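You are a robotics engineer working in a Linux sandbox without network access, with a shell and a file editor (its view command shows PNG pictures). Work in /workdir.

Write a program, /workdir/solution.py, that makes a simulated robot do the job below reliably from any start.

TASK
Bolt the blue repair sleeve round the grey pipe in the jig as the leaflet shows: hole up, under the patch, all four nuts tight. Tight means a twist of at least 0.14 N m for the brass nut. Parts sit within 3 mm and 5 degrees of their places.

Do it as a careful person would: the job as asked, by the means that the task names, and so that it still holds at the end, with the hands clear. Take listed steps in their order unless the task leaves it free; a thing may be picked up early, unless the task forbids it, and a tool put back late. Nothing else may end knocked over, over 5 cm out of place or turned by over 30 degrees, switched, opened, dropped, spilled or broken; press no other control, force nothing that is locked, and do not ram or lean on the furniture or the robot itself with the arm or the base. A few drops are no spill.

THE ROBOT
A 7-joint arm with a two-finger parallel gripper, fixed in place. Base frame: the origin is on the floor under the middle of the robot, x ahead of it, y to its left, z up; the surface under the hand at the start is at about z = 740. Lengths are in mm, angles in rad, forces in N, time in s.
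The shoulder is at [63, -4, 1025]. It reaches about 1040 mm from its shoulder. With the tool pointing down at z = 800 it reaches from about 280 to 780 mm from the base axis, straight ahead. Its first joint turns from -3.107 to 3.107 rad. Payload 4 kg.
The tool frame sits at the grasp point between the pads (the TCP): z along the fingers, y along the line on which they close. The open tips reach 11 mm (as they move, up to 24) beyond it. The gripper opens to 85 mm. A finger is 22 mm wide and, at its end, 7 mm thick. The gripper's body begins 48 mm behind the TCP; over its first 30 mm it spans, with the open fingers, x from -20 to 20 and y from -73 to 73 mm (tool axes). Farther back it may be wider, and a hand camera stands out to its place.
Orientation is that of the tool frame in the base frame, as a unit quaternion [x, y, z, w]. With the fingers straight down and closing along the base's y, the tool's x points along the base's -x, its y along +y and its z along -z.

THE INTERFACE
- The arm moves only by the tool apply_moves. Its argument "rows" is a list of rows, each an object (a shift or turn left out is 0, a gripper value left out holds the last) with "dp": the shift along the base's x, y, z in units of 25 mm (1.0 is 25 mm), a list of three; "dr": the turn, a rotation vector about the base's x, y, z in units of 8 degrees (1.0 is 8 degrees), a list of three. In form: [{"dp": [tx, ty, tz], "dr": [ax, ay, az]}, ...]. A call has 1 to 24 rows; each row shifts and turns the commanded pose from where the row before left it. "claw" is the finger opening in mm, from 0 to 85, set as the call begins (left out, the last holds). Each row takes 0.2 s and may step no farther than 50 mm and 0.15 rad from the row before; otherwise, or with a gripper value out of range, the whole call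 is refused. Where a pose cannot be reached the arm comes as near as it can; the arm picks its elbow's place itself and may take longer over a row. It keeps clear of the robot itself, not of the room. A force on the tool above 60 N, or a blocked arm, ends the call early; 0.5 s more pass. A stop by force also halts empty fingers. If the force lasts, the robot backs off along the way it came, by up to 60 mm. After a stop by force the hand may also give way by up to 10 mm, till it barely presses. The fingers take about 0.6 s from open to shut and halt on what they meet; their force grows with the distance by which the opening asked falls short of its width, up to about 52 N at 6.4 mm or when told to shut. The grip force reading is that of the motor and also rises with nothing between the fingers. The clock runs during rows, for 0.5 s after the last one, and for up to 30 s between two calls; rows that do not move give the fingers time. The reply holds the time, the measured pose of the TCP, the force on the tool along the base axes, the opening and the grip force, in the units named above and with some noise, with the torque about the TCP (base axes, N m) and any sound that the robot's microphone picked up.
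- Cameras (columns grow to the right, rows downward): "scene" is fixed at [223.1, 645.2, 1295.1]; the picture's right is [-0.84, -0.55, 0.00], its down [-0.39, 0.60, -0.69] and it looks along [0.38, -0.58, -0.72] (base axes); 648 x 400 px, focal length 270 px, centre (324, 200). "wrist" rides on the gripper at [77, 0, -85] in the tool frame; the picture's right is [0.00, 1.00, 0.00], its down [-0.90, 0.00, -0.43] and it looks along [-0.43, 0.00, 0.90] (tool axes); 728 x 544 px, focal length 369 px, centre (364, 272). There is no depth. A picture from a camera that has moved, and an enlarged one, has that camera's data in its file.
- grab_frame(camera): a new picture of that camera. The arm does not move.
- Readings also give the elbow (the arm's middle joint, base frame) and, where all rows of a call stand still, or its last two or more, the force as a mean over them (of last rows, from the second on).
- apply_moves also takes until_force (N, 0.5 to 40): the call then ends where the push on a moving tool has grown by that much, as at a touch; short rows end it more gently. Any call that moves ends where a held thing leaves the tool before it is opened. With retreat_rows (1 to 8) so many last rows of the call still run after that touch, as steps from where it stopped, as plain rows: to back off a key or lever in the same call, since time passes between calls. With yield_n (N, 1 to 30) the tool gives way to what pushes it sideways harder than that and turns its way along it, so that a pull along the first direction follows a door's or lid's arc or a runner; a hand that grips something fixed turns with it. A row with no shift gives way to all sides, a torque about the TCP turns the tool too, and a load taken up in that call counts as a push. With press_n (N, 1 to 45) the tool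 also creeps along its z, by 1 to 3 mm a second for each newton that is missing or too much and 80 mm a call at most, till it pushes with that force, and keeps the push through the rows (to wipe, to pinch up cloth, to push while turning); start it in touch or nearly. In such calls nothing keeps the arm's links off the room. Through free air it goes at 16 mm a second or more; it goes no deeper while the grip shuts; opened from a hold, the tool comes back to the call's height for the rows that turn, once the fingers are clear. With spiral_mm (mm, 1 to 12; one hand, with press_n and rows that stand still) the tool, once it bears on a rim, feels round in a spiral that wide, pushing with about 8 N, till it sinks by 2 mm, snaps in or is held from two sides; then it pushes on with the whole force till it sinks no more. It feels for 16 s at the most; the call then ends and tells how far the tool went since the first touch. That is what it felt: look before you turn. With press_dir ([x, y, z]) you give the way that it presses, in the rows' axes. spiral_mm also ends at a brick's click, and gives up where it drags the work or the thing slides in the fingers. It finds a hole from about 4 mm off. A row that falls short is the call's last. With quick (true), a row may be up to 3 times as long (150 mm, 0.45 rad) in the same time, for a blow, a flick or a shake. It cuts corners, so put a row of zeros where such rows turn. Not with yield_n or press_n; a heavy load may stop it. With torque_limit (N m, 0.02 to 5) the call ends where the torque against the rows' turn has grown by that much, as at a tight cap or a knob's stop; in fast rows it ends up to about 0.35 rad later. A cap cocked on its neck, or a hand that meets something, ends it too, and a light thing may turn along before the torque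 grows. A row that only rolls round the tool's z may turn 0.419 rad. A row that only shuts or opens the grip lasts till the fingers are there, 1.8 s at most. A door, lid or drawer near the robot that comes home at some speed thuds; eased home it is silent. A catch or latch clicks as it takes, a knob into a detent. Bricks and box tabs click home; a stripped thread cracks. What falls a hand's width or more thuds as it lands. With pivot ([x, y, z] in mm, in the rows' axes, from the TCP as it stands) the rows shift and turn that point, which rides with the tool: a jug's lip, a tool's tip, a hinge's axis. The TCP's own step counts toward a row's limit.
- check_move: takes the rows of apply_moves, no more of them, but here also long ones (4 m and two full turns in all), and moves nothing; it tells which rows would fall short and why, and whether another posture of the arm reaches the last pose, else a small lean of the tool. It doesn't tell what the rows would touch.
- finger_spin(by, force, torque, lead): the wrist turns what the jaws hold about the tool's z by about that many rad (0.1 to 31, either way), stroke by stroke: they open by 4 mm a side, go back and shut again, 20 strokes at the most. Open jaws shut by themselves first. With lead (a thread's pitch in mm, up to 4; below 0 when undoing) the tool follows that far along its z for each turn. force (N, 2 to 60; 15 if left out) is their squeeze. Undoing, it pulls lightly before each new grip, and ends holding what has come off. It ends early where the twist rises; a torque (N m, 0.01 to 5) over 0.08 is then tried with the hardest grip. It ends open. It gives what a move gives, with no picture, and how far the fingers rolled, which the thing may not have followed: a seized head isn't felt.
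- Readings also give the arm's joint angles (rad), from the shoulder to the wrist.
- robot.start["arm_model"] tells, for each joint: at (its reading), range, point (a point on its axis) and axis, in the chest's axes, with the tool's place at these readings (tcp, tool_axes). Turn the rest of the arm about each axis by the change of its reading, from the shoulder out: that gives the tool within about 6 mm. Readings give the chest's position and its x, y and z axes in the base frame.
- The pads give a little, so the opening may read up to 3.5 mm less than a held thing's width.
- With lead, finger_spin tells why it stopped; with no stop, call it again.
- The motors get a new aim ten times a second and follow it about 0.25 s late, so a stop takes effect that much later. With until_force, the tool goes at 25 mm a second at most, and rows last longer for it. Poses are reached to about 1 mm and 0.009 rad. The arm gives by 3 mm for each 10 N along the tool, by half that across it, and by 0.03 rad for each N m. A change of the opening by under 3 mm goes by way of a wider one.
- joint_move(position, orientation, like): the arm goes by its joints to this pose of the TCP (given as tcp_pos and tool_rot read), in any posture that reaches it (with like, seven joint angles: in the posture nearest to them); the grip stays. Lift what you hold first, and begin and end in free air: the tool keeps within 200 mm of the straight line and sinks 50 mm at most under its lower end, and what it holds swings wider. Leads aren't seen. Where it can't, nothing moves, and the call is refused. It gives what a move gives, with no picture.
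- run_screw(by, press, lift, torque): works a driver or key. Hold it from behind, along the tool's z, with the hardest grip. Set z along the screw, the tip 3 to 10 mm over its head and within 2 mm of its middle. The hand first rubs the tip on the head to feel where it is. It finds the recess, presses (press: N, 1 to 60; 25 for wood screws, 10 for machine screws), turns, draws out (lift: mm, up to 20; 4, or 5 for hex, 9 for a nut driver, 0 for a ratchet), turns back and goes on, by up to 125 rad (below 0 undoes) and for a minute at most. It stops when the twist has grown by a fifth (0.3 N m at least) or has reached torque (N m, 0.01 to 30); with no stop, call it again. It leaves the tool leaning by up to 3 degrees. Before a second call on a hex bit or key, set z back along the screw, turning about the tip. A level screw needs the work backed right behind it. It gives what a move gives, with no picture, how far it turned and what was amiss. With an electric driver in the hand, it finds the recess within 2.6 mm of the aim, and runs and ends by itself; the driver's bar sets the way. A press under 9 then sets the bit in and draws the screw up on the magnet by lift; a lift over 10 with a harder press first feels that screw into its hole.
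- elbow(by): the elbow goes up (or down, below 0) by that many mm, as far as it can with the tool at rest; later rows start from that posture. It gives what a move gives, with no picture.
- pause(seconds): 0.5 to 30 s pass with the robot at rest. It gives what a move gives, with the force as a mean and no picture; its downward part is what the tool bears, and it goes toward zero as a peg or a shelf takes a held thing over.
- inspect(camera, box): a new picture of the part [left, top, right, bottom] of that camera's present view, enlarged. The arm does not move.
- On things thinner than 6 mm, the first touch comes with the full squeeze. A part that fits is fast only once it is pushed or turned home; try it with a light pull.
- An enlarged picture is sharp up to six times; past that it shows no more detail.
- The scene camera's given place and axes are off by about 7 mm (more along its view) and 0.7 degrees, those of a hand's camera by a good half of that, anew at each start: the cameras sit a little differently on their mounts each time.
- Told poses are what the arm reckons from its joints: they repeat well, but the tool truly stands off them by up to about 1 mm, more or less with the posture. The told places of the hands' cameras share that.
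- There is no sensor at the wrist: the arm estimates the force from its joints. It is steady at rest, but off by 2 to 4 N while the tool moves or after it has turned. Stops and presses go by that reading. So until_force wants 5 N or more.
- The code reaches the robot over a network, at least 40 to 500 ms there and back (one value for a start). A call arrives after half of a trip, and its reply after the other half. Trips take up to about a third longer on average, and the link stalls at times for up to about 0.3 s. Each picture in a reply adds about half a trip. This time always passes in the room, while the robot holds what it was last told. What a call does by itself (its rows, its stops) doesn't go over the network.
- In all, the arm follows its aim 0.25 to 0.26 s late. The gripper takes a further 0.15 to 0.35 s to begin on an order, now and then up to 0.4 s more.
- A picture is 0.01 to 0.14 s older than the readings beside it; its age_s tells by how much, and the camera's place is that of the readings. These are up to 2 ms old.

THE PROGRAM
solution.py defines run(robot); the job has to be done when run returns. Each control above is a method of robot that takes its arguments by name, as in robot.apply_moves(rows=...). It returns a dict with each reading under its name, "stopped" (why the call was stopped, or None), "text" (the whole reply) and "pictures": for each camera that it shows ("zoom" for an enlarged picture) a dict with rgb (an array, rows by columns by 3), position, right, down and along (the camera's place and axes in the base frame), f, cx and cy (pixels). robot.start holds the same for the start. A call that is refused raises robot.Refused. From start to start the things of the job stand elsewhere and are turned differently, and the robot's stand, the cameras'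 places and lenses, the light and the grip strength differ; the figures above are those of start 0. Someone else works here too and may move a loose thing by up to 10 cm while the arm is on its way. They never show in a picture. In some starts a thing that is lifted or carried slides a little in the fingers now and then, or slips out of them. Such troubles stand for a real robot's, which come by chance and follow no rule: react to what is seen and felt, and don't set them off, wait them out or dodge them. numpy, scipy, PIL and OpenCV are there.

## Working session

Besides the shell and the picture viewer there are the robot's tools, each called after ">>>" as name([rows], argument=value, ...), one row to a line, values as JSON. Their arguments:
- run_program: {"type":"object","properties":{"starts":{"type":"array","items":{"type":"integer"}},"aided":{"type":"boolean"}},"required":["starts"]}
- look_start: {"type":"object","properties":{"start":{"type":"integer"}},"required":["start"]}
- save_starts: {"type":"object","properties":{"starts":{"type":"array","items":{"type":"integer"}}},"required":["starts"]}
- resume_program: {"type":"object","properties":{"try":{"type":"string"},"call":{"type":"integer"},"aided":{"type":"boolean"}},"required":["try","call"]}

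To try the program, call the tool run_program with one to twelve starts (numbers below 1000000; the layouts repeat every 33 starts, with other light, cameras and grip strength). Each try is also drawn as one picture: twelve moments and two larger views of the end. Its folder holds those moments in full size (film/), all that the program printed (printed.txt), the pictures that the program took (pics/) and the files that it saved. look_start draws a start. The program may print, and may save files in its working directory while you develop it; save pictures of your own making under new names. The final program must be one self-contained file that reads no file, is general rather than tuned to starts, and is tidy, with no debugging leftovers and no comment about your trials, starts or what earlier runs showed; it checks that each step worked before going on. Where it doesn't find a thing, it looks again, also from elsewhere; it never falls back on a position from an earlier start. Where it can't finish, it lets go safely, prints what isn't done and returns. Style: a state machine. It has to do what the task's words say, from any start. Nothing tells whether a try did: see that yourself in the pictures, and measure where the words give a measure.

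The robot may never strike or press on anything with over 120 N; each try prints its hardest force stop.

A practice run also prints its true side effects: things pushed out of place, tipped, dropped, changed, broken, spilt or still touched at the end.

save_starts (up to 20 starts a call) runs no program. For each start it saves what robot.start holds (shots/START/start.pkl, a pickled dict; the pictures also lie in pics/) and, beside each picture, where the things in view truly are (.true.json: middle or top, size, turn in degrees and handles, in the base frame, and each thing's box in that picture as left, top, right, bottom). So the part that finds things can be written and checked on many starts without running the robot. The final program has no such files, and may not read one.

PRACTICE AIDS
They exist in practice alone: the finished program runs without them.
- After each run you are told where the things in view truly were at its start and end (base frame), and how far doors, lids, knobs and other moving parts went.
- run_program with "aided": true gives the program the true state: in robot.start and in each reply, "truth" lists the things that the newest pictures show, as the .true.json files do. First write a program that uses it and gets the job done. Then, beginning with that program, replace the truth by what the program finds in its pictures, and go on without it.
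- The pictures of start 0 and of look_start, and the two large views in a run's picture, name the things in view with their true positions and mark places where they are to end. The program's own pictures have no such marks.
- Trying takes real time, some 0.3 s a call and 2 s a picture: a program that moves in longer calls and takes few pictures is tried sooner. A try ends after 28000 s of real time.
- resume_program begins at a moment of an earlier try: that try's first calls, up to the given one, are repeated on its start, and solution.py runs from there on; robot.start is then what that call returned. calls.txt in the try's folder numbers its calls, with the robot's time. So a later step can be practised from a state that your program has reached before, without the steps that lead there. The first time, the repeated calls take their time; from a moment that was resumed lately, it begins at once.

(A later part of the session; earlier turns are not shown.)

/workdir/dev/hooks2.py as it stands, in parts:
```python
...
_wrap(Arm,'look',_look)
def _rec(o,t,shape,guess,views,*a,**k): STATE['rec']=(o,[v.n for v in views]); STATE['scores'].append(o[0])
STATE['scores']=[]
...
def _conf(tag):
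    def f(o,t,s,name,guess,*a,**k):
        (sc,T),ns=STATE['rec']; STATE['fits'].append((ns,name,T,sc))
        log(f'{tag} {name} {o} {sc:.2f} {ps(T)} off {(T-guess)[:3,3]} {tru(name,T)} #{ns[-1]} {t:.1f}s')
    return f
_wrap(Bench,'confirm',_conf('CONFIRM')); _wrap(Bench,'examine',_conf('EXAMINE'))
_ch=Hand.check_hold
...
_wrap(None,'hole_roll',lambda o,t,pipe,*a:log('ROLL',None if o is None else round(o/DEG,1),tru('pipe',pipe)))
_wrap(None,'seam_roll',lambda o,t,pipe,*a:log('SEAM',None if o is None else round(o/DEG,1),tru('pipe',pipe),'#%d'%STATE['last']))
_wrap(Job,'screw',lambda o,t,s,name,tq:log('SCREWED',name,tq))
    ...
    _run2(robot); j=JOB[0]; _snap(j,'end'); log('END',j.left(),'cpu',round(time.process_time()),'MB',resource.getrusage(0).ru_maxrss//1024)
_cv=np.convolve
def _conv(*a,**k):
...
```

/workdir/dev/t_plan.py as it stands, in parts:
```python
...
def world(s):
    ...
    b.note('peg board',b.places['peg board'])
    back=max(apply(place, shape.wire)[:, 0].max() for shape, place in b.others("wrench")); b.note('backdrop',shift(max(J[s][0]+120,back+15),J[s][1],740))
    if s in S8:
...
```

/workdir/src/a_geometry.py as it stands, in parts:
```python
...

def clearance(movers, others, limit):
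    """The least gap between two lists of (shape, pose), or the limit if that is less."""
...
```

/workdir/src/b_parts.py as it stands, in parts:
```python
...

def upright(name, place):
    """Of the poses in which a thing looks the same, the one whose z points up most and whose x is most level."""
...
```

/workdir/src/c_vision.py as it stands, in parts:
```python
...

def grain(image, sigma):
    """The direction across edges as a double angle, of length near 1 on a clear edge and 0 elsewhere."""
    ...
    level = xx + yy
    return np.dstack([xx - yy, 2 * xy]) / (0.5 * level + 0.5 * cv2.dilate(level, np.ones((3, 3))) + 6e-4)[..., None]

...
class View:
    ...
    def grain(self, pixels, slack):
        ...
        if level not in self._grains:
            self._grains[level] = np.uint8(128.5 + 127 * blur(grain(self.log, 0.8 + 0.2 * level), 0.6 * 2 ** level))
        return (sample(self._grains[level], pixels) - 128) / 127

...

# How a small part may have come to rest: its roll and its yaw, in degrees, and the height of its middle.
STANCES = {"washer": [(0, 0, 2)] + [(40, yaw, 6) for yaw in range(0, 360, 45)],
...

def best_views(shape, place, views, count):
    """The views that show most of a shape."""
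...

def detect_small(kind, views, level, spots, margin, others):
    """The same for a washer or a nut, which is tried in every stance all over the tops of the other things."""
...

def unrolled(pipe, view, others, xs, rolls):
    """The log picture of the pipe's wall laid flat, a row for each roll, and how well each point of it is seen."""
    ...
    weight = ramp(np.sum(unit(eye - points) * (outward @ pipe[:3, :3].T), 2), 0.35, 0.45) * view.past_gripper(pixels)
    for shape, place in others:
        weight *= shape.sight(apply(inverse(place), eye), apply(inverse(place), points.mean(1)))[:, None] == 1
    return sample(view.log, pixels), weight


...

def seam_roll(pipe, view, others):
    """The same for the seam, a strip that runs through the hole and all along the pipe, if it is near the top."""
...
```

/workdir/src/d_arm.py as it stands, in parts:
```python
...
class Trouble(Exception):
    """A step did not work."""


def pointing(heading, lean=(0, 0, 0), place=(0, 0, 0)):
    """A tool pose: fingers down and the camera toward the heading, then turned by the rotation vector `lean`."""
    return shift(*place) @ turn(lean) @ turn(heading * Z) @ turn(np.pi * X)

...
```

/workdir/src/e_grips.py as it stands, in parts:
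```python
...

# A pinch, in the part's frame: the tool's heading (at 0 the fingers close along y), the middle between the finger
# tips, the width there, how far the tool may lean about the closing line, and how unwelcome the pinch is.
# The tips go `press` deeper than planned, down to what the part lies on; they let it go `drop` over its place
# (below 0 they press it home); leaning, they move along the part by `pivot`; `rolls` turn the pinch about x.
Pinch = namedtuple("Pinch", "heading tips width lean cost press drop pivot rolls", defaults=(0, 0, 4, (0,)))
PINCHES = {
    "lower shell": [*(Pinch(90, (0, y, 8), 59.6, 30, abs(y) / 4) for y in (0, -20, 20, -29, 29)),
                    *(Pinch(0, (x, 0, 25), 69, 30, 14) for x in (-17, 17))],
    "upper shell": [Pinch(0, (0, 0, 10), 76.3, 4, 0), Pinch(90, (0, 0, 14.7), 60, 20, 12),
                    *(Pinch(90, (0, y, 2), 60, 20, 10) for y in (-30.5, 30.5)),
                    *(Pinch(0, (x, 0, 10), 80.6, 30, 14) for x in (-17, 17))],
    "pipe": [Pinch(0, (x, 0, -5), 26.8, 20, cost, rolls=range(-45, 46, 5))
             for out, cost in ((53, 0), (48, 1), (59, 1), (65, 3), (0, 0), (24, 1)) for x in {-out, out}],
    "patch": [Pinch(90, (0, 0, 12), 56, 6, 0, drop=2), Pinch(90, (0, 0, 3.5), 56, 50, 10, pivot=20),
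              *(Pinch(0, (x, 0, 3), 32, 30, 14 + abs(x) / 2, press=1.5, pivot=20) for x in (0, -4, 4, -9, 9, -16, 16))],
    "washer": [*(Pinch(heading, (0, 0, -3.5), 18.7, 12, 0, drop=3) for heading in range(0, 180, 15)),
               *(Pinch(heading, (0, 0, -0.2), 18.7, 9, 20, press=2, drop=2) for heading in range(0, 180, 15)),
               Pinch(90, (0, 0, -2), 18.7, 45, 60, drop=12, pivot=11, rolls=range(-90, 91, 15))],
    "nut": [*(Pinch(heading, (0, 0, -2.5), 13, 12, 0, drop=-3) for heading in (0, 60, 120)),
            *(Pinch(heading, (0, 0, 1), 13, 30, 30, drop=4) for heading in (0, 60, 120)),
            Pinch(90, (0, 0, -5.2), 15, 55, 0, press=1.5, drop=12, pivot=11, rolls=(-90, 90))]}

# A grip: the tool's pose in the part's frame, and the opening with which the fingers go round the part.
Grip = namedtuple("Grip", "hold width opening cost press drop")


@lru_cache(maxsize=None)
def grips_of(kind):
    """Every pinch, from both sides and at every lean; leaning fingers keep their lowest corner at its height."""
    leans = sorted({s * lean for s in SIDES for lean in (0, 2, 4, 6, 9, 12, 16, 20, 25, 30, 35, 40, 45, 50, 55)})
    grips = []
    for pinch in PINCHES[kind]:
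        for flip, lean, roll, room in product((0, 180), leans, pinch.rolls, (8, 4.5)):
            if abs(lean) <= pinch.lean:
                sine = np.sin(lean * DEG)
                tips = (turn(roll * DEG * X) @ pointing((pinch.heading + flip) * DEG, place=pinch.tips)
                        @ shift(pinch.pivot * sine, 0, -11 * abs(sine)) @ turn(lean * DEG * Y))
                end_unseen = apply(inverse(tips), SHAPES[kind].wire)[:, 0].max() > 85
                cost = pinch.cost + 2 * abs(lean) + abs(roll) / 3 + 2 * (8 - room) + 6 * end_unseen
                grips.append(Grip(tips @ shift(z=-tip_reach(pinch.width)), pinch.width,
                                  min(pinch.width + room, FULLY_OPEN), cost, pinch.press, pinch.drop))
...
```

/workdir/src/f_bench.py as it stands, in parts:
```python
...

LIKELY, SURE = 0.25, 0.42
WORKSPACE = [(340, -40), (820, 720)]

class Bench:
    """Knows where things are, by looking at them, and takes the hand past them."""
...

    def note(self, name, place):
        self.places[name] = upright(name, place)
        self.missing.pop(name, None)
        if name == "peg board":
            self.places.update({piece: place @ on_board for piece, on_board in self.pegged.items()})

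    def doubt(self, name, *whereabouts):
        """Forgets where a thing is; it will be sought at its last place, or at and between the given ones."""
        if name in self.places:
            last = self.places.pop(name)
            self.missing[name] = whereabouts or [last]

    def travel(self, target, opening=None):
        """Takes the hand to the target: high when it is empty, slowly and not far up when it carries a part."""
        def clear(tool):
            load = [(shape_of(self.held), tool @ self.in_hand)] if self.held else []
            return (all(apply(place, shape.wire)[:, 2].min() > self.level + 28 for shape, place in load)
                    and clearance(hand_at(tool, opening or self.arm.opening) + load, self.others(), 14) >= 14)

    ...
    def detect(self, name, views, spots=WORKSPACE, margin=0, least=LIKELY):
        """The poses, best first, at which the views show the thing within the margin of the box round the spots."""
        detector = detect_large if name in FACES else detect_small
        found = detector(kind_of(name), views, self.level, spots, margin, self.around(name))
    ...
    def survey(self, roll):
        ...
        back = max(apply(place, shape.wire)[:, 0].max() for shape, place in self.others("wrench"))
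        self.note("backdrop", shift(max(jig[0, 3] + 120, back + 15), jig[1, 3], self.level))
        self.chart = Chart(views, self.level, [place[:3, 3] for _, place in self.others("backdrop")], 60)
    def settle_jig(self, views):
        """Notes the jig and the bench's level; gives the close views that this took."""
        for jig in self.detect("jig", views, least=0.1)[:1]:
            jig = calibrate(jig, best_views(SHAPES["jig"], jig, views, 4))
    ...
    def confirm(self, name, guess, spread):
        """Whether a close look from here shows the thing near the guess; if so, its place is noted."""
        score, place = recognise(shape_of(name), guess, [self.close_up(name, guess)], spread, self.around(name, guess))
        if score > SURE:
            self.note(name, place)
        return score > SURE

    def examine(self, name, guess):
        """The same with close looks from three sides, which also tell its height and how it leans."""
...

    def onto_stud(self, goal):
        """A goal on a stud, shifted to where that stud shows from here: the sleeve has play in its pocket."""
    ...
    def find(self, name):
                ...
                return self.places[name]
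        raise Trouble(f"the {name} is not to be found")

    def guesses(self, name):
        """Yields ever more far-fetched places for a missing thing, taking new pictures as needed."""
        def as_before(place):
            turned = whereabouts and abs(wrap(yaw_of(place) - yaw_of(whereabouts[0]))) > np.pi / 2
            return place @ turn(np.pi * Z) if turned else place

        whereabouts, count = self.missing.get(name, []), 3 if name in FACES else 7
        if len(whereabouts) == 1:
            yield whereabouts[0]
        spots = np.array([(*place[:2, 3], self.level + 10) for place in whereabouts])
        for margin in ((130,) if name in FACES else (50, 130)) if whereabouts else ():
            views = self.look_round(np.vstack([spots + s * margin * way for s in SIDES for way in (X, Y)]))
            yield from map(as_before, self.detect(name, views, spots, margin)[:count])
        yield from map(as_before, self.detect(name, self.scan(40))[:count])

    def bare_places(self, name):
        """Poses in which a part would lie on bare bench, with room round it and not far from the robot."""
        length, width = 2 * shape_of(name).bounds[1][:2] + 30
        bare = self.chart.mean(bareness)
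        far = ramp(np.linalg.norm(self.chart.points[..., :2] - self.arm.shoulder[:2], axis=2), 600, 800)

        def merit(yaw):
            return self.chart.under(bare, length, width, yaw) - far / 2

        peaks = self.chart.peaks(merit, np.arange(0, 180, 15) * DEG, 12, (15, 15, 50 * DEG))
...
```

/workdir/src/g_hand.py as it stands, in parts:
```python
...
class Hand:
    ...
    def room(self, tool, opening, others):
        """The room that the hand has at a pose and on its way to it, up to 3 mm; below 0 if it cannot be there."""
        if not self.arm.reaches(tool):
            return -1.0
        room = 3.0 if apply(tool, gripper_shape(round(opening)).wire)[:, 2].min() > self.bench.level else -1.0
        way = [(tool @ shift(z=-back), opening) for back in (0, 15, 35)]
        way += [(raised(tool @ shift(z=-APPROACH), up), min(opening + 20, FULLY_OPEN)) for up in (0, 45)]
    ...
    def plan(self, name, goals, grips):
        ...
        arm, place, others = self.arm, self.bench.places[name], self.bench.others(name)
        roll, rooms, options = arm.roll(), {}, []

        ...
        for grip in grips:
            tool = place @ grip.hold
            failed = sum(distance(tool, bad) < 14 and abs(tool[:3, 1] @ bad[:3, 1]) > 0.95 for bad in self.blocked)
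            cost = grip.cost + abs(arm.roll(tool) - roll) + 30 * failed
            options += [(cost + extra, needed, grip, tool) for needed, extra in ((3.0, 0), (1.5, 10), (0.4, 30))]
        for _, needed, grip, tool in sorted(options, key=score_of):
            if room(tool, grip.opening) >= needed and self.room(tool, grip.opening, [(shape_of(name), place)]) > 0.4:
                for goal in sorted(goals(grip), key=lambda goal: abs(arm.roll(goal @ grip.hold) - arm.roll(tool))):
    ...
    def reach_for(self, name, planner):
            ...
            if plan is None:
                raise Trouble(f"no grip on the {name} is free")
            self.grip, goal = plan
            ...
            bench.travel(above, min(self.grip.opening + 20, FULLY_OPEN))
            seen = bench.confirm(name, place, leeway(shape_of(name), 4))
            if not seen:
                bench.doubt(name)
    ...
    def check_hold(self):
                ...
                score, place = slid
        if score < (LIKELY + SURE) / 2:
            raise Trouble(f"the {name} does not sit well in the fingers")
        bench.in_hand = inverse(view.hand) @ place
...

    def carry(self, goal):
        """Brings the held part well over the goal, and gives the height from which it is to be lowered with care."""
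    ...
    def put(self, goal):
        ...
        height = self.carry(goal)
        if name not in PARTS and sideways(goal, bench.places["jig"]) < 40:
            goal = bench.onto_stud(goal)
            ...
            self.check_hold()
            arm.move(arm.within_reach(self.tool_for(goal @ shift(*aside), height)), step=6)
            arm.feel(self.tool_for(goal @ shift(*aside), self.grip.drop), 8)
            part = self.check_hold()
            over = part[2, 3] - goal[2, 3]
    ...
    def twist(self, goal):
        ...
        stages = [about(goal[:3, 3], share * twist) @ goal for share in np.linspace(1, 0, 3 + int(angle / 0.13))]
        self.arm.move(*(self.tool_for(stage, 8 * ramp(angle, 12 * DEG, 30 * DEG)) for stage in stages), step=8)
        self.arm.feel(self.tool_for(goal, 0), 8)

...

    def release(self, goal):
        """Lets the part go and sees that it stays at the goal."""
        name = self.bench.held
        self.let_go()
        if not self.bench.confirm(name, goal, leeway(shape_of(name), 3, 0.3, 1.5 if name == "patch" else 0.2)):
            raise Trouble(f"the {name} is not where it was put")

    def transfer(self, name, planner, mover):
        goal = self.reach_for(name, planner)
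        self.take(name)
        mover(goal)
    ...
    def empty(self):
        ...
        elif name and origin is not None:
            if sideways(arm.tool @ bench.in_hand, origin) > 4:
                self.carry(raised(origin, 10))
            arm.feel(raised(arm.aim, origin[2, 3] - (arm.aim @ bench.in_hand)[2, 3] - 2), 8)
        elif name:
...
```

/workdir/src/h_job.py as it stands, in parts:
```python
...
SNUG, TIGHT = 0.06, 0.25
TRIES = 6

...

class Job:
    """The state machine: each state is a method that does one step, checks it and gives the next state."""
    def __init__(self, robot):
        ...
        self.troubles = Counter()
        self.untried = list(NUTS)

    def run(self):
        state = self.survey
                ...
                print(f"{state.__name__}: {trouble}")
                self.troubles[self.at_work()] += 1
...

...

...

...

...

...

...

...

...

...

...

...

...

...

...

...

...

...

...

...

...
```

```bash
cd /workdir/dev && cp -r ../src /tmp/src_v3 && export OMP_NUM_THREADS=1 OPENBLAS_NUM_THREADS=1 && python3 - <<'E'
from ed import edit
edit('a_geometry.py',
'''def clearance(movers''','''def sight(eye, points, things):
    """For each point, the share of the way from the eye that is free of all in a list of (shape, pose)."""
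    return np.min([shape.sight(apply(inverse(place), eye), apply(inverse(place), points))
                   for shape, place in things], axis=0)


def lowest(things):
    return min((apply(place, shape.wire)[:, 2].min() for shape, place in things), default=np.inf)


def clearance(movers''')
edit('b_parts.py',
'''def upright(name''','''def resting(name, tip):
    """The pose in which a thing, tipped by that rotation vector, rests on the origin with its middle over it."""
    shape = shape_of(name)
    return shift(*-apply(turn(tip), shape.bounds[0])[:2], -lowest([(shape, turn(tip))])) @ turn(tip)


def upright(name''')
edit('c_vision.py',
'def grain(image, sigma):','def grain(image, sigma, faint=6e-4):',
'np.ones((3, 3))) + 6e-4)','np.ones((3, 3))) + faint)',
'''            self._grains[level] = np.uint8(128.5 + 127 * blur(grain(self.log, 0.8 + 0.2 * level), 0.6 * 2 ** level))
''','''            edges = grain(self.log, 0.8 + 0.2 * level, 3e-4)
            self._grains[level] = np.uint8(128.5 + 127 * blur(edges, 0.6 * 2 ** level))
''',
('# How a small part may have','def best_views'),
'''# How a fallen part may have come to rest: its roll, its pitch, and the span and the step of its yaws, in degrees.
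SHELL_STANCES = [(0, 0, 180, 10), (30, 0, 360, 10), (95, 0, 360, 10), (180, 0, 180, 10), (0, 90, 360, 10)]
STANCES = {"washer": [(0, 0, 1, 1), (35, 0, 360, 45), (70, 0, 360, 30)],
           "nut": [(0, 0, 60, 20), (90, 0, 180, 20), (38, 0, 360, 40), (0, 38, 360, 40)],
           "patch": [(0, 0, 180, 10), (50, 0, 360, 10), (110, 0, 360, 10), (168, 0, 360, 10), (0, 90, 360, 15)],
           "lower shell": SHELL_STANCES, "upper shell": SHELL_STANCES}


''',
('def detect_small','def unrolled'),
'''def detect_fallen(kind, views, level, spots, margin, others):
    """The same for a part that is tried in every stance, all over the tops of the other things."""
    shape, guesses = SHAPES[kind], []
    stances = [turn(yaw * DEG * Z) @ resting(kind, (roll * DEG, pitch * DEG, 0))
               for roll, pitch, span, step in STANCES[kind] for yaw in range(0, span, step)]
    tile = np.array(list(product(np.arange(-14, 15, 2), np.arange(-14, 15, 2), [level])))
    taken = [place[:2, 3] for other, place in others if other is shape]
    low, high = np.min(spots, axis=0) - margin, np.max(spots, axis=0) + margin
    for x, y in product(*(np.arange(low[k] + 15, high[k] + 14, 30) for k in (0, 1))):
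        eye, points = np.array([x, y, level + 2000]), tile + [x, y, 0]
        tops = eye + (points - eye) * sight(eye, points, others)[:, None]
        middle = shift(x, y, np.median(tops[:, 2]))
        tops = [shift(*top) for top in tops if all(np.linalg.norm(top[:2] - spot) > 8 for spot in taken)]
        near = best_views(shape, middle, views, 3)
        for stance in stances:
            places = np.array([middle, *tops]) @ stance
            scores = agreement(shape, places, near, (), 1.5 if kind in FACES else 0.9)[1:]
            guesses.append((scores.max(), places[1 + scores.argmax()]))
    tried = []
    for _, guess in sorted(guesses, key=score_of, reverse=True):
        if len(tried) < 0.4 * margin and sum(sideways(guess, other) < 8 for other in tried) < 3:
            tried.append(guess)
            near = best_views(shape, guess, views, 3)
            score, place = recognise(shape, guess, near, leeway(shape, 4, 4, 4), others, rounds=8)
            if all(np.linalg.norm(place[:2, 3] - spot) > 6 for spot in taken):
                yield score, place


''',
'''    for shape, place in others:
        weight *= shape.sight(apply(inverse(place), eye), apply(inverse(place), points.mean(1)))[:, None] == 1
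    return sample(view.log, pixels), weight
''','''    return sample(view.log, pixels), weight * (sight(eye, points.mean(1), others) == 1)[:, None]
''',
('def seam_roll',None),
'''def seam_roll(stretches):
    """The same, if it is small, for the seam: a streaky strip through the hole, seen on stretches beside the sleeve."""
    rolls, middles, match = np.arange(-40, 40.1, 0.5), np.arange(-12, 12.1, 0.5), 0
    apart = np.abs(middles[:, None] - rolls)
    strips = [(apart <= half, (apart > half) & (apart <= half + 8)) for half in (13, 16)]
    for stretch in stretches:
        log, _ = unrolled(*stretch, np.arange(-6, 6, 0.25), rolls * DEG)
        soft = cv2.GaussianBlur(log.mean(2), (0, 0), 4, sigmaY=1.5)
        streaks = np.abs(np.gradient(np.gradient(soft, axis=0), axis=0)) ** 0.5 + 1e-6
        streaks = np.mean(streaks / streaks.mean(0), axis=1)
        match += np.max([on @ streaks / on.sum(1) - beside @ streaks / beside.sum(1) for on, beside in strips], axis=0)
    return middles[match.argmax()] * DEG if match.max() > 0.25 * len(stretches) else None
''')
edit('d_arm.py',
'''    """A step did not work."""
''','''    """A step did not work."""


class Stuck(Trouble):
    """A step did not work, and is not likely to the next time."""
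''')
edit('e_grips.py',
('# A pinch, in the part',None),
'''# A pinch, in the part's frame: the tool's heading (at 0 the fingers close along y), the middle between the finger
# tips, the width there, how far the tool may lean about the closing line, and how unwelcome the pinch is.
# The tips go `press` deeper than planned, down to what the part lies on; they let it go `drop` over its seat (below 0
# they press it home); their lower corner reaches `over` past the middle, less `pivot` times the sine of the lean;
# `rolls` turn the pinch about x.
Pinch = namedtuple("Pinch", "heading tips width lean cost press drop over pivot rolls", defaults=(0, 0, 11, 4, (0,)))
PINCHES = {
    "lower shell": [*(Pinch(90, (0, y, 8), 59.6, 30, abs(y) / 4) for y in (0, -20, 20, -29, 29)),
                    *(Pinch(0, (x, 0, 25), 69, 30, 14) for x in (-17, 17))],
    "upper shell": [Pinch(0, (0, 0, 10), 76.3, 4, 0), Pinch(90, (0, 0, 14.7), 60, 20, 12),
                    *(Pinch(90, (0, y, 2), 60, 20, 10) for y in (-30.5, 30.5)),
                    *(Pinch(0, (x, 0, 10), 80.6, 30, 14) for x in (-17, 17))],
    "pipe": [Pinch(0, (x, 0, -5), 26.8, 20, cost, rolls=range(-45, 46, 5))
             for out, cost in ((53, 0), (48, 1), (59, 1), (65, 3), (0, 0), (24, 1)) for x in {-out, out}],
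    "patch": [Pinch(90, (0, 0, 12), 56, 6, 0, drop=2), Pinch(90, (0, 0, 3.5), 56, 50, 10, pivot=20),
              *(Pinch(0, (x, 0, 3), 32, 30, 14 + abs(x) / 2, press=2, pivot=20) for x in (0, -4, 4, -9, 9, -16, 16))],
    "washer": [*(Pinch(heading, (0, 0, -3.5), 18.7, 12, 0, drop=3) for heading in range(0, 180, 15)),
               *(Pinch(heading, (0, 0, 0.8), 18.7, 9, 20, press=4.5, drop=2) for heading in range(0, 180, 15))],
    "nut": [Pinch(heading, (0, 0, -2.5), 13, 6, 0, drop=-3) for heading in (0, 60, 120)]}

# Pinches that will not seat a part, but get it out of a tight spot or tip it upright.
MAKESHIFTS = {
    "lower shell": [Pinch(90, (0, y, z), 59.6, 70, 40, rolls=(roll,))
                    for y in (-29, 29) for z, roll in ((8, 0), (-29, 180))],
    "upper shell": [Pinch(90, (0, y, z), 60, 70, 40, rolls=(roll,))
                    for y in (-30.5, 30.5) for z, roll in ((-5, 0), (-13, 180))],
    "pipe": [Pinch(0, (x, 0, -2.5), 26.8, 30, 30 + abs(x) / 4, rolls=range(-30, 31, 5)) for x in (0, -40, 40, -80, 80)],
    "patch": [Pinch(0, (x, 0, z), 32.5, 70, 40, rolls=(roll,)) for x in (-8, 8) for z, roll in ((-7, 0), (-12, 180))],
    "washer": [Pinch(heading, (0, 0, 0.8), 18.7, 55, 50, press=4.5, over=2.5, pivot=0)
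               for heading in range(0, 180, 15)],
    "nut": [*(Pinch(heading, (0, 0, z), 15 if heading % 60 else 13, 70, cost + heading % 60, press=2, over=over)
              for heading in range(0, 180, 30) for z, over, cost in ((-5, 3, 10), (-2, 3, 20), (1, 11, 30), (2, 3, 50))),
            *(Pinch(0, (0, 0, -1), 10, 40, 60, press=2, over=over, rolls=(-90, 90)) for over in (11, 3))]}

# A grip: the tool's pose in the part's frame, and the opening with which the fingers go round the part.
Grip = namedtuple("Grip", "hold width opening cost press drop makeshift")


@lru_cache(maxsize=None)
def grips_of(kind, makeshift=False):
    """Every pinch, from both sides and at every lean; leaning fingers keep their lower corner at its height."""
    grips = []
    for pinch in (MAKESHIFTS if makeshift else PINCHES)[kind]:
        leans = [lean for lean in (0, 2, 4, 6, 9, 12, 16, *range(20, 71, 5)) if lean <= pinch.lean]
        for flip, side, lean, roll, room in product((0, 180), SIDES, leans, pinch.rolls, (8, 4.5)):
            over = min(11 * np.cos(lean * DEG) - pinch.pivot * np.sin(lean * DEG), pinch.over)
            tips = (turn(roll * DEG * X) @ pointing((pinch.heading + flip) * DEG, place=pinch.tips)
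                    @ shift(-side * over) @ turn(side * lean * DEG * Y) @ shift(side * 11))
            end_unseen = apply(inverse(tips), SHAPES[kind].wire)[:, 0].max() > 85
            cost = pinch.cost + 2 * lean + abs(wrap(roll, 180)) / 3 + 2 * (8 - room) + 6 * end_unseen
            grips.append(Grip(tips @ shift(z=-tip_reach(pinch.width)), pinch.width,
                              min(pinch.width + room, FULLY_OPEN), cost, pinch.press, pinch.drop, makeshift))
    return grips
''')
edit('f_bench.py',
'LIKELY, SURE = 0.25, 0.42','FAINT, LIKELY, SURE, CLEAR = 0.1, 0.25, 0.42, 0.55',
'''            self.places.update({piece: place @ on_board for piece, on_board in self.pegged.items()})
''','''            self.places.update({piece: place @ on_board for piece, on_board in self.pegged.items()})
        while "backdrop" in self.places and self.gap(name, "backdrop", 4) < 4:
            backdrop, along = self.places["backdrop"], wrap(yaw_of(place) - np.pi / 2, np.pi)
            if name == "pipe" and abs(along) < 15 * DEG:
                backdrop = about(place[:3, 3], (along - yaw_of(backdrop)) * Z) @ backdrop
            self.places["backdrop"] = backdrop @ shift(1)

    def gap(self, name, other, limit):
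        return clearance(*([(shape_of(it), self.places[it])] for it in (name, other)), limit)
''',
'''    def note(self, name, place):
''','''    def note(self, name, place):
        """Notes a thing's place; what is on the pegs goes with them, and the backdrop stays behind every thing."""
''',
'''            return (all(apply(place, shape.wire)[:, 2].min() > self.level + 28 for shape, place in load)
''','''            return (lowest(load) > self.level + 28
''',
'detect_large if name in FACES else detect_small','detect_large if name in FACES else detect_fallen',
'least=0.1)[:1]','least=FAINT)[:1]',
('    def examine(self','    def onto_stud'),
'''    def verify(self, name, guess, spread):
        """Confirms a thing, or else finds out where it is."""
        if not self.confirm(name, guess, spread):
            self.doubt(name)
            self.find(name)

    def hidden(self, name, place):
        """Whether other things would hide much of a thing at that place from here."""
        eye = (self.arm.tool @ self.arm.mount.pose)[:3, 3]
        return np.mean(sight(eye, apply(place, shape_of(name).wire), self.around(name, place)) < 1) > 0.4

    def examine(self, name, guess):
        """Confirms a thing with close looks from three sides, which also tell its height and how it lies."""
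        views, others = self.look_round(apply(guess, shape_of(name).wire)), self.around(name, guess)
        found = [locate(shape_of(name), guess, views, others, *[(4, 4), (7, 9)][name in FACES])]
        if score_of(found[0]) < CLEAR and kind_of(name) in STANCES:
            found += detect_fallen(kind_of(name), views, self.level, [guess[:3, 3]], 15, others)
        score, place = max(found, key=score_of)
        if score > sure(name):
            self.note(name, place)
        return score > sure(name)

''',
'''self.around(name, guess))
        if score > SURE:
            self.note(name, place)
        return score > SURE
''','''self.around(name, guess))
        if score > sure(name):
            self.note(name, place)
        return score > sure(name)
''',
'''class Bench:''','''def sure(name):
    """The score at which a thing is taken to be there; the grey pipe hardly stands out from the bench."""
    return SURE - 0.04 * (name == "pipe")


class Bench:''',
'raise Trouble(f"the {name} is not to be found")','raise Stuck(f"the {name} is not to be found")',
('    def guesses(self','    def bare_places'),
'''    def guesses(self, name):
        """Yields ever more far-fetched places for a missing thing, taking new pictures as needed."""
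        def search(spots, margin, least):
            corners = [(*spot + s * margin * way, self.level + 10) for spot in spots for s in SIDES for way in np.eye(2)]
            return self.detect(name, self.look_round(np.array(corners)), spots, margin, least)[:3]

        def as_before(place):
            turned = whereabouts and abs(wrap(yaw_of(place) - yaw_of(whereabouts[0]))) > np.pi / 2
            return place @ turn(np.pi * Z) if turned else place

        whereabouts = self.missing.get(name, [])
        spots = [place[:2, 3] for place in whereabouts]
        if len(whereabouts) == 1:
            yield whereabouts[0]
        if name in FACES:
            yield from map(as_before, search(spots, 130, FAINT) if spots else [])
            yield from map(as_before, self.detect(name, self.scan(40), least=FAINT)[:3])
        else:
            way = np.linspace(spots[0], spots[-1], 5)
            squares = np.unique(np.clip(way[1] + 130 * np.array(list(product(range(-2, 3), repeat=2))), *WORKSPACE), axis=0)
            for square in sorted(squares, key=lambda spot: np.linalg.norm(way - spot, axis=1).mean())[:13]:
                yield from search([square], 75, SURE - 0.1)

''')
edit('g_hand.py',
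('        if not self.arm.reaches(tool):','        way = [(tool'),
'''        if -tool[2, 2] < np.cos(57 * DEG) or not self.arm.reaches(tool):
            return -1.0
        room = 3.0 if lowest(hand_at(tool, opening)) > self.bench.level else -1.0
''',
'''            tool = place @ grip.hold
            failed''','''            tool = place @ grip.hold
            if tool[2, 2] > -0.5:
                continue
            failed''',
('            if room(tool, grip.opening) >= needed','        return None'),
'''            if room(tool, grip.opening) >= needed and id(grip) not in tried:
                tried.add(id(grip))
                if self.room(tool, grip.opening, [(shape_of(name), place)]) < 0.4:
                    continue
                for goal in sorted(goals(grip), key=lambda goal: abs(arm.roll(goal @ grip.hold) - arm.roll(tool))):
                    if room(raised(goal, max(grip.drop, 0)) @ grip.hold, grip.opening) > 0.2:
                        return grip, goal
''',
'roll, rooms, options = arm.roll(), {}, []','roll, rooms, options, tried = arm.roll(), {}, [], set()',
'raise Trouble(f"no grip','raise Stuck(f"no grip',
'leeway(shape_of(name), 4))\n','leeway(shape_of(name), 4, 0.15 + 4 * np.hypot(*place[:2, 2])))\n            seen = seen or bench.hidden(name, place)\n',
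'''        if score < (LIKELY + SURE) / 2:
            raise''','''        if score < sure(name) - 0.08:
            if bench.hidden(name, guess):
                return guess
            raise''',
('    def carry(self','        if name not in PARTS and'),
'''    def lift(self):
        """Lifts the part straight up, or out of a tight spot the way that the fingers came."""
        aim = self.arm.aim
        self.arm.move(raised(aim @ shift(z=-30), 2) if self.grip.makeshift else raised(aim, 16), step=8)

    def carry(self, goal):
        """Brings the held part well over the goal, and gives the height from which it is to be lowered with care."""
        height = max(RISE[kind_of(self.bench.held)], self.grip.drop + 5)
        self.bench.travel(self.arm.within_reach(self.tool_for(goal, height + 16)))
        return height

    def put(self, goal):
        """Carries the held part to the goal and lowers it; if it catches, tries again a little to each side."""
        arm, bench, name = self.arm, self.bench, self.bench.held
        self.lift()
        self.check_hold()
        height = self.carry(goal)
''',
'''            arm.move(arm.within_reach(self.tool_for(goal @ shift(*aside), height)), step=6)
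            arm.feel(self.tool_for(goal @ shift(*aside), self.grip.drop), 8)
''','''            arm.move(arm.within_reach(self.tool_for(shift(*aside) @ goal, height)), step=6)
            arm.feel(self.tool_for(shift(*aside) @ goal, self.grip.drop), 8)
            if self.grip.makeshift:
                return
''',
'for stage in stages), step=8)','for stage in stages),\n                      step=8, torque_limit=1.5)',
('    def release(self','    def transfer'),
'''    def release(self, goal):
        """Lets the part go and sees where it stays; one that is set down tipped may topple."""
        bench, name = self.bench, self.bench.held
        self.let_go()
        if upright(name, goal)[2, 2] > 0.99:
            bench.verify(name, goal, leeway(shape_of(name), 3, 0.3, 1.5 if name == "patch" else 0.2))
        else:
            bench.doubt(name)

''',
'''origin) > 4:
''','''origin) > 4:
                self.lift()
''')
edit('h_job.py',
'TRIES = 6','PATIENCE = 12',
'''self.at_work()] += 1
''','''self.at_work()] += 4 if isinstance(trouble, Stuck) else 1
''',
'< TRIES else','< PATIENCE else',
('    def plan(self, name, place','    def rolling'),
'''    def seating(self, name):
        """A plan that takes a part to its seat."""
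        seats = turned(self.seat(name), 180 if name in PARTS else 15)
        return self.hand.plan(name, lambda grip: [seat @ unroll(name, grip) for seat in seats], grips_of(kind_of(name)))

    def parking(self, name):
        """A plan that puts a part aside, out of the way or to be gripped anew, and as near upright as it can."""
        def goals(grip):
            for tip in tips:
                stance = resting(name, tip * DEG * (Y if name == "patch" else X)) @ unroll(name, grip)
                if (stance @ grip.hold)[2, 2] < -0.5:
                    fall = max(1 - lowest(hand_at(stance @ grip.hold, grip.width)), 0)
                    if fall < (1 if abs(tip) == 90 else 12):
                        yield from (spot @ raised(stance, fall - standing(name)) for spot in spots)

        bench, kind = self.bench, kind_of(name)
        grips = [grip._replace(drop=0, cost=grip.cost + 70 * np.sum(lean_of(bench.places[name] @ grip.hold) ** 2))
                 for grip in grips_of(kind) + grips_of(kind, makeshift=True)]
        places = bench.bare_places(name)[:4]
        if name == "pipe" and "pipe rest" in bench.places:
            places = [bench.places["pipe rest"] @ shift(x, 0, REST_HEIGHT) for x in (-20, 20)] + places
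        for tips, place in product(TIPS[name in PARTS], places):
            spots = turned(place, 180 if name in PARTS and tips == (0,) else 15)
            plan = self.hand.plan(name, goals, grips)
            if plan:
                return plan
        return None

''',
'''class Job:''','''def unroll(name, grip):
    """The turn that sets a part under the fingers that hold it: the pipe may be put down at any roll."""
    return turn(np.arctan2(-grip.hold[1, 2], -grip.hold[2, 2]) * X * (name == "pipe"))


class Job:''',
'''PATIENCE = 12
''','''PATIENCE = 12

# By how many degrees a part may be tipped when it is put aside, best first: for small parts, and for the others.
TIPS = [(0, 180), (-30, 30, -150, 150), (-90, 90)], [(0,), (0, -30, 30), (-90, 90), (180,)]
''',
('        grips = [grip for grip in grips_of("nut")','    # ---- steps'),
'''        return self.hand.plan(name, lambda grip: places, [it._replace(cost=5 * it.cost) for it in grips_of("nut")])

''',
'''        for _ in range(4):
            if self.seated(name):
''','''        for _ in range(6):
            self.bench.find(name)
            if self.seated(name):
''',
('    def turn_up(self','    def start_nut'),
'''    def over_pipe(self, *alongs):
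        """Looks down on the seated pipe; gives its seat, and how to read its wall at each of those ways along it."""
        def lookout(seat):
            return arm.within_reach(seat @ pointing(0, place=(-48, 0, 75)))

        arm, bench = self.arm, self.bench
        seat = min(turned(self.seat("pipe"), 180), key=lambda seat: abs(arm.roll(lookout(seat))))
        others, stretches = bench.around("pipe", seat), []
        bench.travel(lookout(seat), 60)
        if not bench.confirm("pipe", seat, leeway(SHAPES["pipe"], 3)):
            raise Trouble("the pipe is not in its seat")
        for along in alongs:
            view = arm.look(apply(seat @ shift(along), list(product((-14, 14), (-14, 14), (0, 14)))))
            pipe = fit(SHAPES["pipe"], bench.places["pipe"], [view], (0, 1, 0.1, 0, 0, 0.005), others)[1]
            stretches.append((pipe @ shift(along), view, others))
        return seat, stretches

''',
'''        for _ in range(3):
            goal = hand.reach_for''','''        for _ in range(6):
            goal = hand.reach_for''',
'if distance(goal, top) < 1:','if distance(goal, top) < 1 and abs(bench.in_hand[0, 3]) < 1.5 and abs(bench.in_hand[2, 2]) > 0.99:',
'70 + 15 * sum(self.troubles.values())','70 + 4 * sum(self.troubles.values()) % 50',
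('    def hole_up(self','    def upper_shell'),
'''    def hole_up(self):
        """Rolls the pipe, always the same way, until the hole shows, and then until it is on top."""
        for _ in range(18):
            seat, [stretch] = self.over_pipe(0)
            roll = hole_roll(*stretch)
            if roll is not None and abs(roll) < 2.5 * DEG and distance(self.bench.places["pipe"], seat) < 2:
                return self.patch
            wanted = -np.pi * np.sign(seat[1, 0]) if roll is None else -roll
            self.hand.transfer("pipe", lambda: self.rolling(seat, wanted), self.hand.twist)
        raise Stuck("the hole does not come up")

    def patch(self):
        self.install("patch")
        self.bench.verify("lower shell", self.bench.places["lower shell"], leeway(SHAPES["lower shell"], 1))
        return self.upper_shell if self.seated("lower shell") else self.clear_jig

''',
('''        return self.true_up

    def true_up''','    def recover'),
'''        return self.tighten

    def tighten(self):
        """Tightens the nuts, crosswise."""
        while self.untried:
            self.screw(self.untried[0], TIGHT)
            self.untried.pop(0)
        return self.true_up

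    def true_up(self):
        """Turning the nuts can roll the pipe a little; its seam tells how far the hidden hole is from the top."""
        for _ in range(3):
            seat, stretches = self.over_pipe(-41, 41)
            roll = seam_roll(stretches) or 0.0
            wanted = np.clip(self.trued - roll, -10 * DEG, 10 * DEG) - self.trued
            if abs(wanted) < 3.2 * DEG and distance(self.bench.places["pipe"], seat) < 2:
                break
            self.hand.transfer("pipe", lambda: self.rolling(seat, wanted), self.hand.twist)
            self.trued += wanted
        return self.finish

    def finish(self):
        """Sees from all round that the bolted sleeve still sits in the jig, which leaves the hand high over it."""
        self.bench.doubt("upper shell")
        self.install("upper shell")
        print("The sleeve is bolted on.")

''',
'''        self.untried = list(NUTS)
''','''        self.untried = list(NUTS)
        self.trued = 0.0
''',
'''        self.bench.doubt(name)
        if name in PARTS[1:]''','''        self.bench.doubt(name)
        if name not in PARTS:
            return self.washers
        if name in PARTS[1:]''')
s=open('hooks2.py').read()
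s=s.replace("detect_small","detect_fallen").replace("lambda o,t,pipe,*a:log('SEAM',None if o is None else round(o/DEG,1),tru('pipe',pipe)","lambda o,t,st:log('SEAM',None if o is None else round(o/DEG,1),tru('pipe',st[0][0])")
s=s[:s.index('_cv=np.convolve')]
s=s.replace("""        (sc,T),ns=STATE['rec']; STATE['fits'].append((ns,name,T,sc))
        log(f'{tag}""","""        (sc,T),ns=max(STATE['recs'],key=lambda r:r[0][0]); ns=STATE['recs'][0][1]; T=s.places[name] if o else T; STATE['fits'].append((ns,name,T,sc))
        log(f'{tag}""").replace("_conf('CONFIRM'))","_conf('CONFIRM'),lambda *a,**k:STATE.update(recs=[]))").replace("_conf('EXAMINE'))","_conf('EXAMINE'),lambda *a,**k:STATE.update(recs=[]))").replace("STATE['scores'].append(o[0])","STATE['scores'].append(o[0]); STATE.setdefault('recs',[]).append(STATE['rec'])")
open('hooks2.py','w').write(s)
E
cd .. && ./build.sh && awk 'length>120{print FILENAME": "FNR}' src/*.py; cat dev/t_all.py
```

```text
src/e_grips.py: 36
src/f_bench.py: 212
src/f_bench.py: 228
from data import *
import sol,resource
SC=[]
for n in ('detect_large','detect_small'):
    def mk(f):
        def g(*a):
            for o in f(*a): SC.append(round(float(o[0]),2)); yield o
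        return g
    setattr(sol,n,mk(getattr(sol,n)))
for s in map(int,sys.argv[1:]):
    t0=time.time(); wide,close,tr,J=survey(f'008_start{s}',True); vs=wide+close[::2]
    b=Bench(None); b.level=J[2,3]; b.places['jig']=J; out=f'{s} jig {J[:3,3]} {sorted(SC)[::-1][:2]} {time.time()-t0:.0f}s'
    for n in ("peg board", "wrench", "lower shell", "upper shell", "patch", "pipe rest",'pipe'):
        SC.clear(); t0=time.time(); f=b.detect(n,vs)
        if f: b.note(n,f[0])
        d=np.linalg.norm(f[0][:2,3]-tr[n]['centre'][:2]) if f and n in tr else -1
        out+=f' | {n[:6]} {sorted(SC)[::-1][:2]} d{d:.1f} {time.time()-t0:.0f}s'
    print(out,resource.getrusage(0).ru_maxrss//1024,flush=True)
```

```bash
cd /workdir/dev && export OMP_NUM_THREADS=1 OPENBLAS_NUM_THREADS=1 && python3 - <<'E'
from ed import edit
edit('e_grips.py',
'''              for heading in range(0, 180, 30) for z, over, cost in''','''              for heading in range(0, 180, 30)
              for z, over, cost in''')
edit('f_bench.py',
'self.note("backdrop", shift(max(jig[0, 3] + 120, back + 15), jig[1, 3], self.level))','self.places["backdrop"] = shift(max(jig[0, 3] + 120, back + 15), jig[1, 3], self.level)',
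'''            corners = [(*spot + s * margin * way, self.level + 10) for spot in spots for s in SIDES for way in np.eye(2)]
''','''            corners = [(*spot + s * margin * way, self.level + 10) for spot, s, way in product(spots, SIDES, np.eye(2))]
''',
'''            squares = np.unique(np.clip(way[1] + 130 * np.array(list(product(range(-2, 3), repeat=2))), *WORKSPACE), axis=0)
''','''            squares = np.unique(np.clip(way[1] + list(product(range(-260, 261, 130), repeat=2)), *WORKSPACE), axis=0)
''')
E
sed -i 's/detect_small/detect_fallen/' t_all.py; cd ..; ./build.sh; cd dev; cat > t_fall.py <<'E'
from t_plan import *
rng=np.random.default_rng(1)
def chain(job,n):
    b=job.bench; out=''; t=time.time()
    for k in range(5):
        p=job.spinning(n,turned(raised(job.seat(n),THREAD),15)) if n in NUTS else job.seating(n)
        if p: return out+f'seat({desc(p)}) {time.time()-t:.0f}s'
        p=job.parking(n)
        if not p: return out+f'STUCK {time.time()-t:.0f}s'
        tilt=angle_between(upright(n,p[1])[:3,2],Z)/DEG
        out+=f'[w{p[0].width} pick{angle_between((b.places[n]@p[0].hold)[:3,2],-Z)/DEG:.0f} put{angle_between((p[1]@p[0].hold)[:3,2],-Z)/DEG:.0f} tilt{tilt:.0f} fall{lowest([(shape_of(n),p[1])])-740:.0f} {p[1][0,3]:.0f},{p[1][1,3]:.0f}] '
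        b.note(n,flat(*p[1][:2,3],740+standing(n),yaw_of(p[1])) if tilt<40 and n!='pipe' else p[1])
    return out+'LOOP'
def drop(b,n,x,y,tip,yaw):
    T=flat(x,y,820,yaw)@resting(n,np.array(tip)*DEG); oth=b.around(n)
    while clearance([(shape_of(n),raised(T,-.5))],oth,1)>=0: T=raised(T,-.5)
    return T
if __name__=='__main__':
  for s in map(int,sys.argv[2:]):
    job,b=world(s); P0=dict(b.places); J=b.places['jig'][:3,3]
    for n in PARTS:
        if 'L' in sys.argv[1]:
          for tip in {'lower shell':[(180,0,0)],'pipe':[0],'patch':[(168,0,0)]*2,'upper shell':[(180,0,0)]}[n]:
            if n=='pipe': b.note(n,flat(J[0]+155,J[1]+40,753.4,1.63))
            else: b.note(n,drop(b,n,*P0[n][:2,3],tip,rng.uniform(0,6)))
            print(s,n,b.places[n][:2,3],chain(job,n),flush=True)
        b.note(n,job.seat(n))
    if 'S' in sys.argv[1]:
      for n,tip in [('washer 1',(0,0,0)),('nut 1',(0,0,0)),('nut 1',(90,0,0))]:
        P=P0[n]; b.pegged.pop(n,None)
        for what,T in [('flange',flat(J[0]-39,J[1]+5,750,rng.uniform(0,6))@resting(n,np.array(tip)*DEG)),('bypipe',drop(b,n,J[0]-24,J[1]+47,tip,1)),('underpipe',flat(J[0]-14,J[1]+57,750,1)@resting(n,np.array(tip)*DEG)),('pegs',drop(b,n,*apply(P0['peg board'],(-5,8,0))[:2],tip,2)),('bosses',drop(b,n,J[0]-31,J[1],tip,0)),('top',drop(b,n,J[0]-12,J[1]+14,(tip[0],-30,0),0))]:
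            b.note(n,T); print(s,n,tip[0],what,round(T[2,3]),chain(job,n),flush=True)
        b.note(n,P if n in NUTS else job.seat(n))
E
python3 t_fall.py L 0 5 8 > o1.txt 2>&1 & python3 t_fall.py S 0 > o2.txt 2>&1; wait; cat o1.txt o2.txt
```

```text
Still running in the background as job /tmp/bash_jobs.1000/87921f0b24f0 (pid 7533).
```

```bash
cd /workdir/dev; cat o1.txt o2.txt; ps aux | grep t_fall | head -3 | cut -c1-150
```

```text
agent     7562  0.0  0.0   4320  2632 ?        S    04:46   0:00 grep t_fall
```

```bash
kill -- -$(cat /tmp/bash_jobs.1000/87921f0b24f0/pid); cd /workdir/dev; export OMP_NUM_THREADS=1 OPENBLAS_NUM_THREADS=1; sed -i "s/b.note('backdrop',shift(max(J\[s\]\[0\]+120,back+15),J\[s\]\[1\],740))/b.places['backdrop']=shift(max(J[s][0]+120,back+15),J[s][1],740)/" t_plan.py; timeout 500 python3 t_fall.py L 0 5 8 > o1.txt 2>&1 & timeout 500 python3 t_fall.py S 0 > o2.txt 2>&1; wait; cat o1.txt o2.txt
```

```text
0 lower shell [441. 131.] [w59.6 pick35 put55 tilt90 fall0 415,277] [w59.6 pick45 put45 tilt0 fall0 392,290] seat(c0 w59.6 op67.6 lean0) 9s
0 pipe [760. 320.] seat(c7 w26.8 op34.8 lean20) 5s
0 patch [409.03 390.57] STUCK 1s
0 patch [406.58 390.21] STUCK 1s
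0 upper shell [585. 101.] [w60 pick50 put40 tilt90 fall0 399,283] [w60 pick45 put45 tilt0 fall6 392,290] seat(c0 w76.3 op84.3 lean0) 8s
5 lower shell [597.  61.] [w59.6 pick0 put0 tilt180 fall0 495,45] [w59.6 pick35 put55 tilt90 fall0 508,22] [w59.6 pick45 put45 tilt0 fall0 495,45] seat(c0 w59.6 op67.6 lean0) 7s
5 pipe [860. 270.] seat(c14 w26.8 op31.3 lean20) 1s
5 patch [475.94 396.46] STUCK 1s
5 patch [478.81 398.47] STUCK 1s
5 upper shell [792. 282.] [w60 pick35 put55 tilt90 fall0 498,55] [w60 pick45 put45 tilt0 fall6 495,45] seat(c0 w76.3 op84.3 lean0) 3s
8 lower shell [383.  75.] STUCK 0s
8 pipe [710. 270.] seat(c7 w26.8 op34.8 lean20) 5s
8 patch [408.69 417.85] STUCK 1s
8 patch [410.84 415.64] STUCK 1s
8 upper shell [517.  53.] [w60 pick35 put55 tilt90 fall0 351,410] [w60 pick45 put45 tilt0 fall10 359,403] seat(c0 w76.3 op84.3 lean0) 9s
0 washer 1 0 flange 752 STUCK 12s
0 washer 1 0 bypipe 752 STUCK 15s
0 washer 1 0 underpipe 752 STUCK 15s
0 washer 1 0 pegs 756 [w18.7 pick0 put0 tilt0 fall0 372,302] seat(c20 w18.7 op26.7 lean0) 3s
0 washer 1 0 bosses 794 seat(c7 w18.7 op23.2 lean0) 0s
0 washer 1 0 top 791 seat(c20 w18.7 op26.7 lean0) 0s
0 nut 1 0 flange 755 STUCK 20s
0 nut 1 0 bypipe 755 STUCK 19s
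0 nut 1 0 underpipe 755 STUCK 19s
0 nut 1 0 pegs 759 seat(c55 w13 op17.5 lean2) 0s
0 nut 1 0 bosses 786 [w15 pick20 put20 tilt0 fall0 370,50] seat(c40 w13 op21 lean4) 2s
0 nut 1 0 top 796 seat(c0 w13 op21 lean0) 0s
0 nut 1 90 flange 757 STUCK 2s
0 nut 1 90 bypipe 757 STUCK 3s
0 nut 1 90 underpipe 757 STUCK 3s
0 nut 1 90 pegs 761 STUCK 4s
0 nut 1 90 bosses 788 STUCK 5s
0 nut 1 90 top 797 [w10 pick23 put4 tilt90 fall0 370,50] [w10 pick4 put4 tilt90 fall0 370,50] [w10 pick4 put4 tilt90 fall0 370,50] [w10 pick4 put4 tilt90 fall0 370,50] [w10 pick4 put4 tilt90 fall0 370,50] LOOP
```

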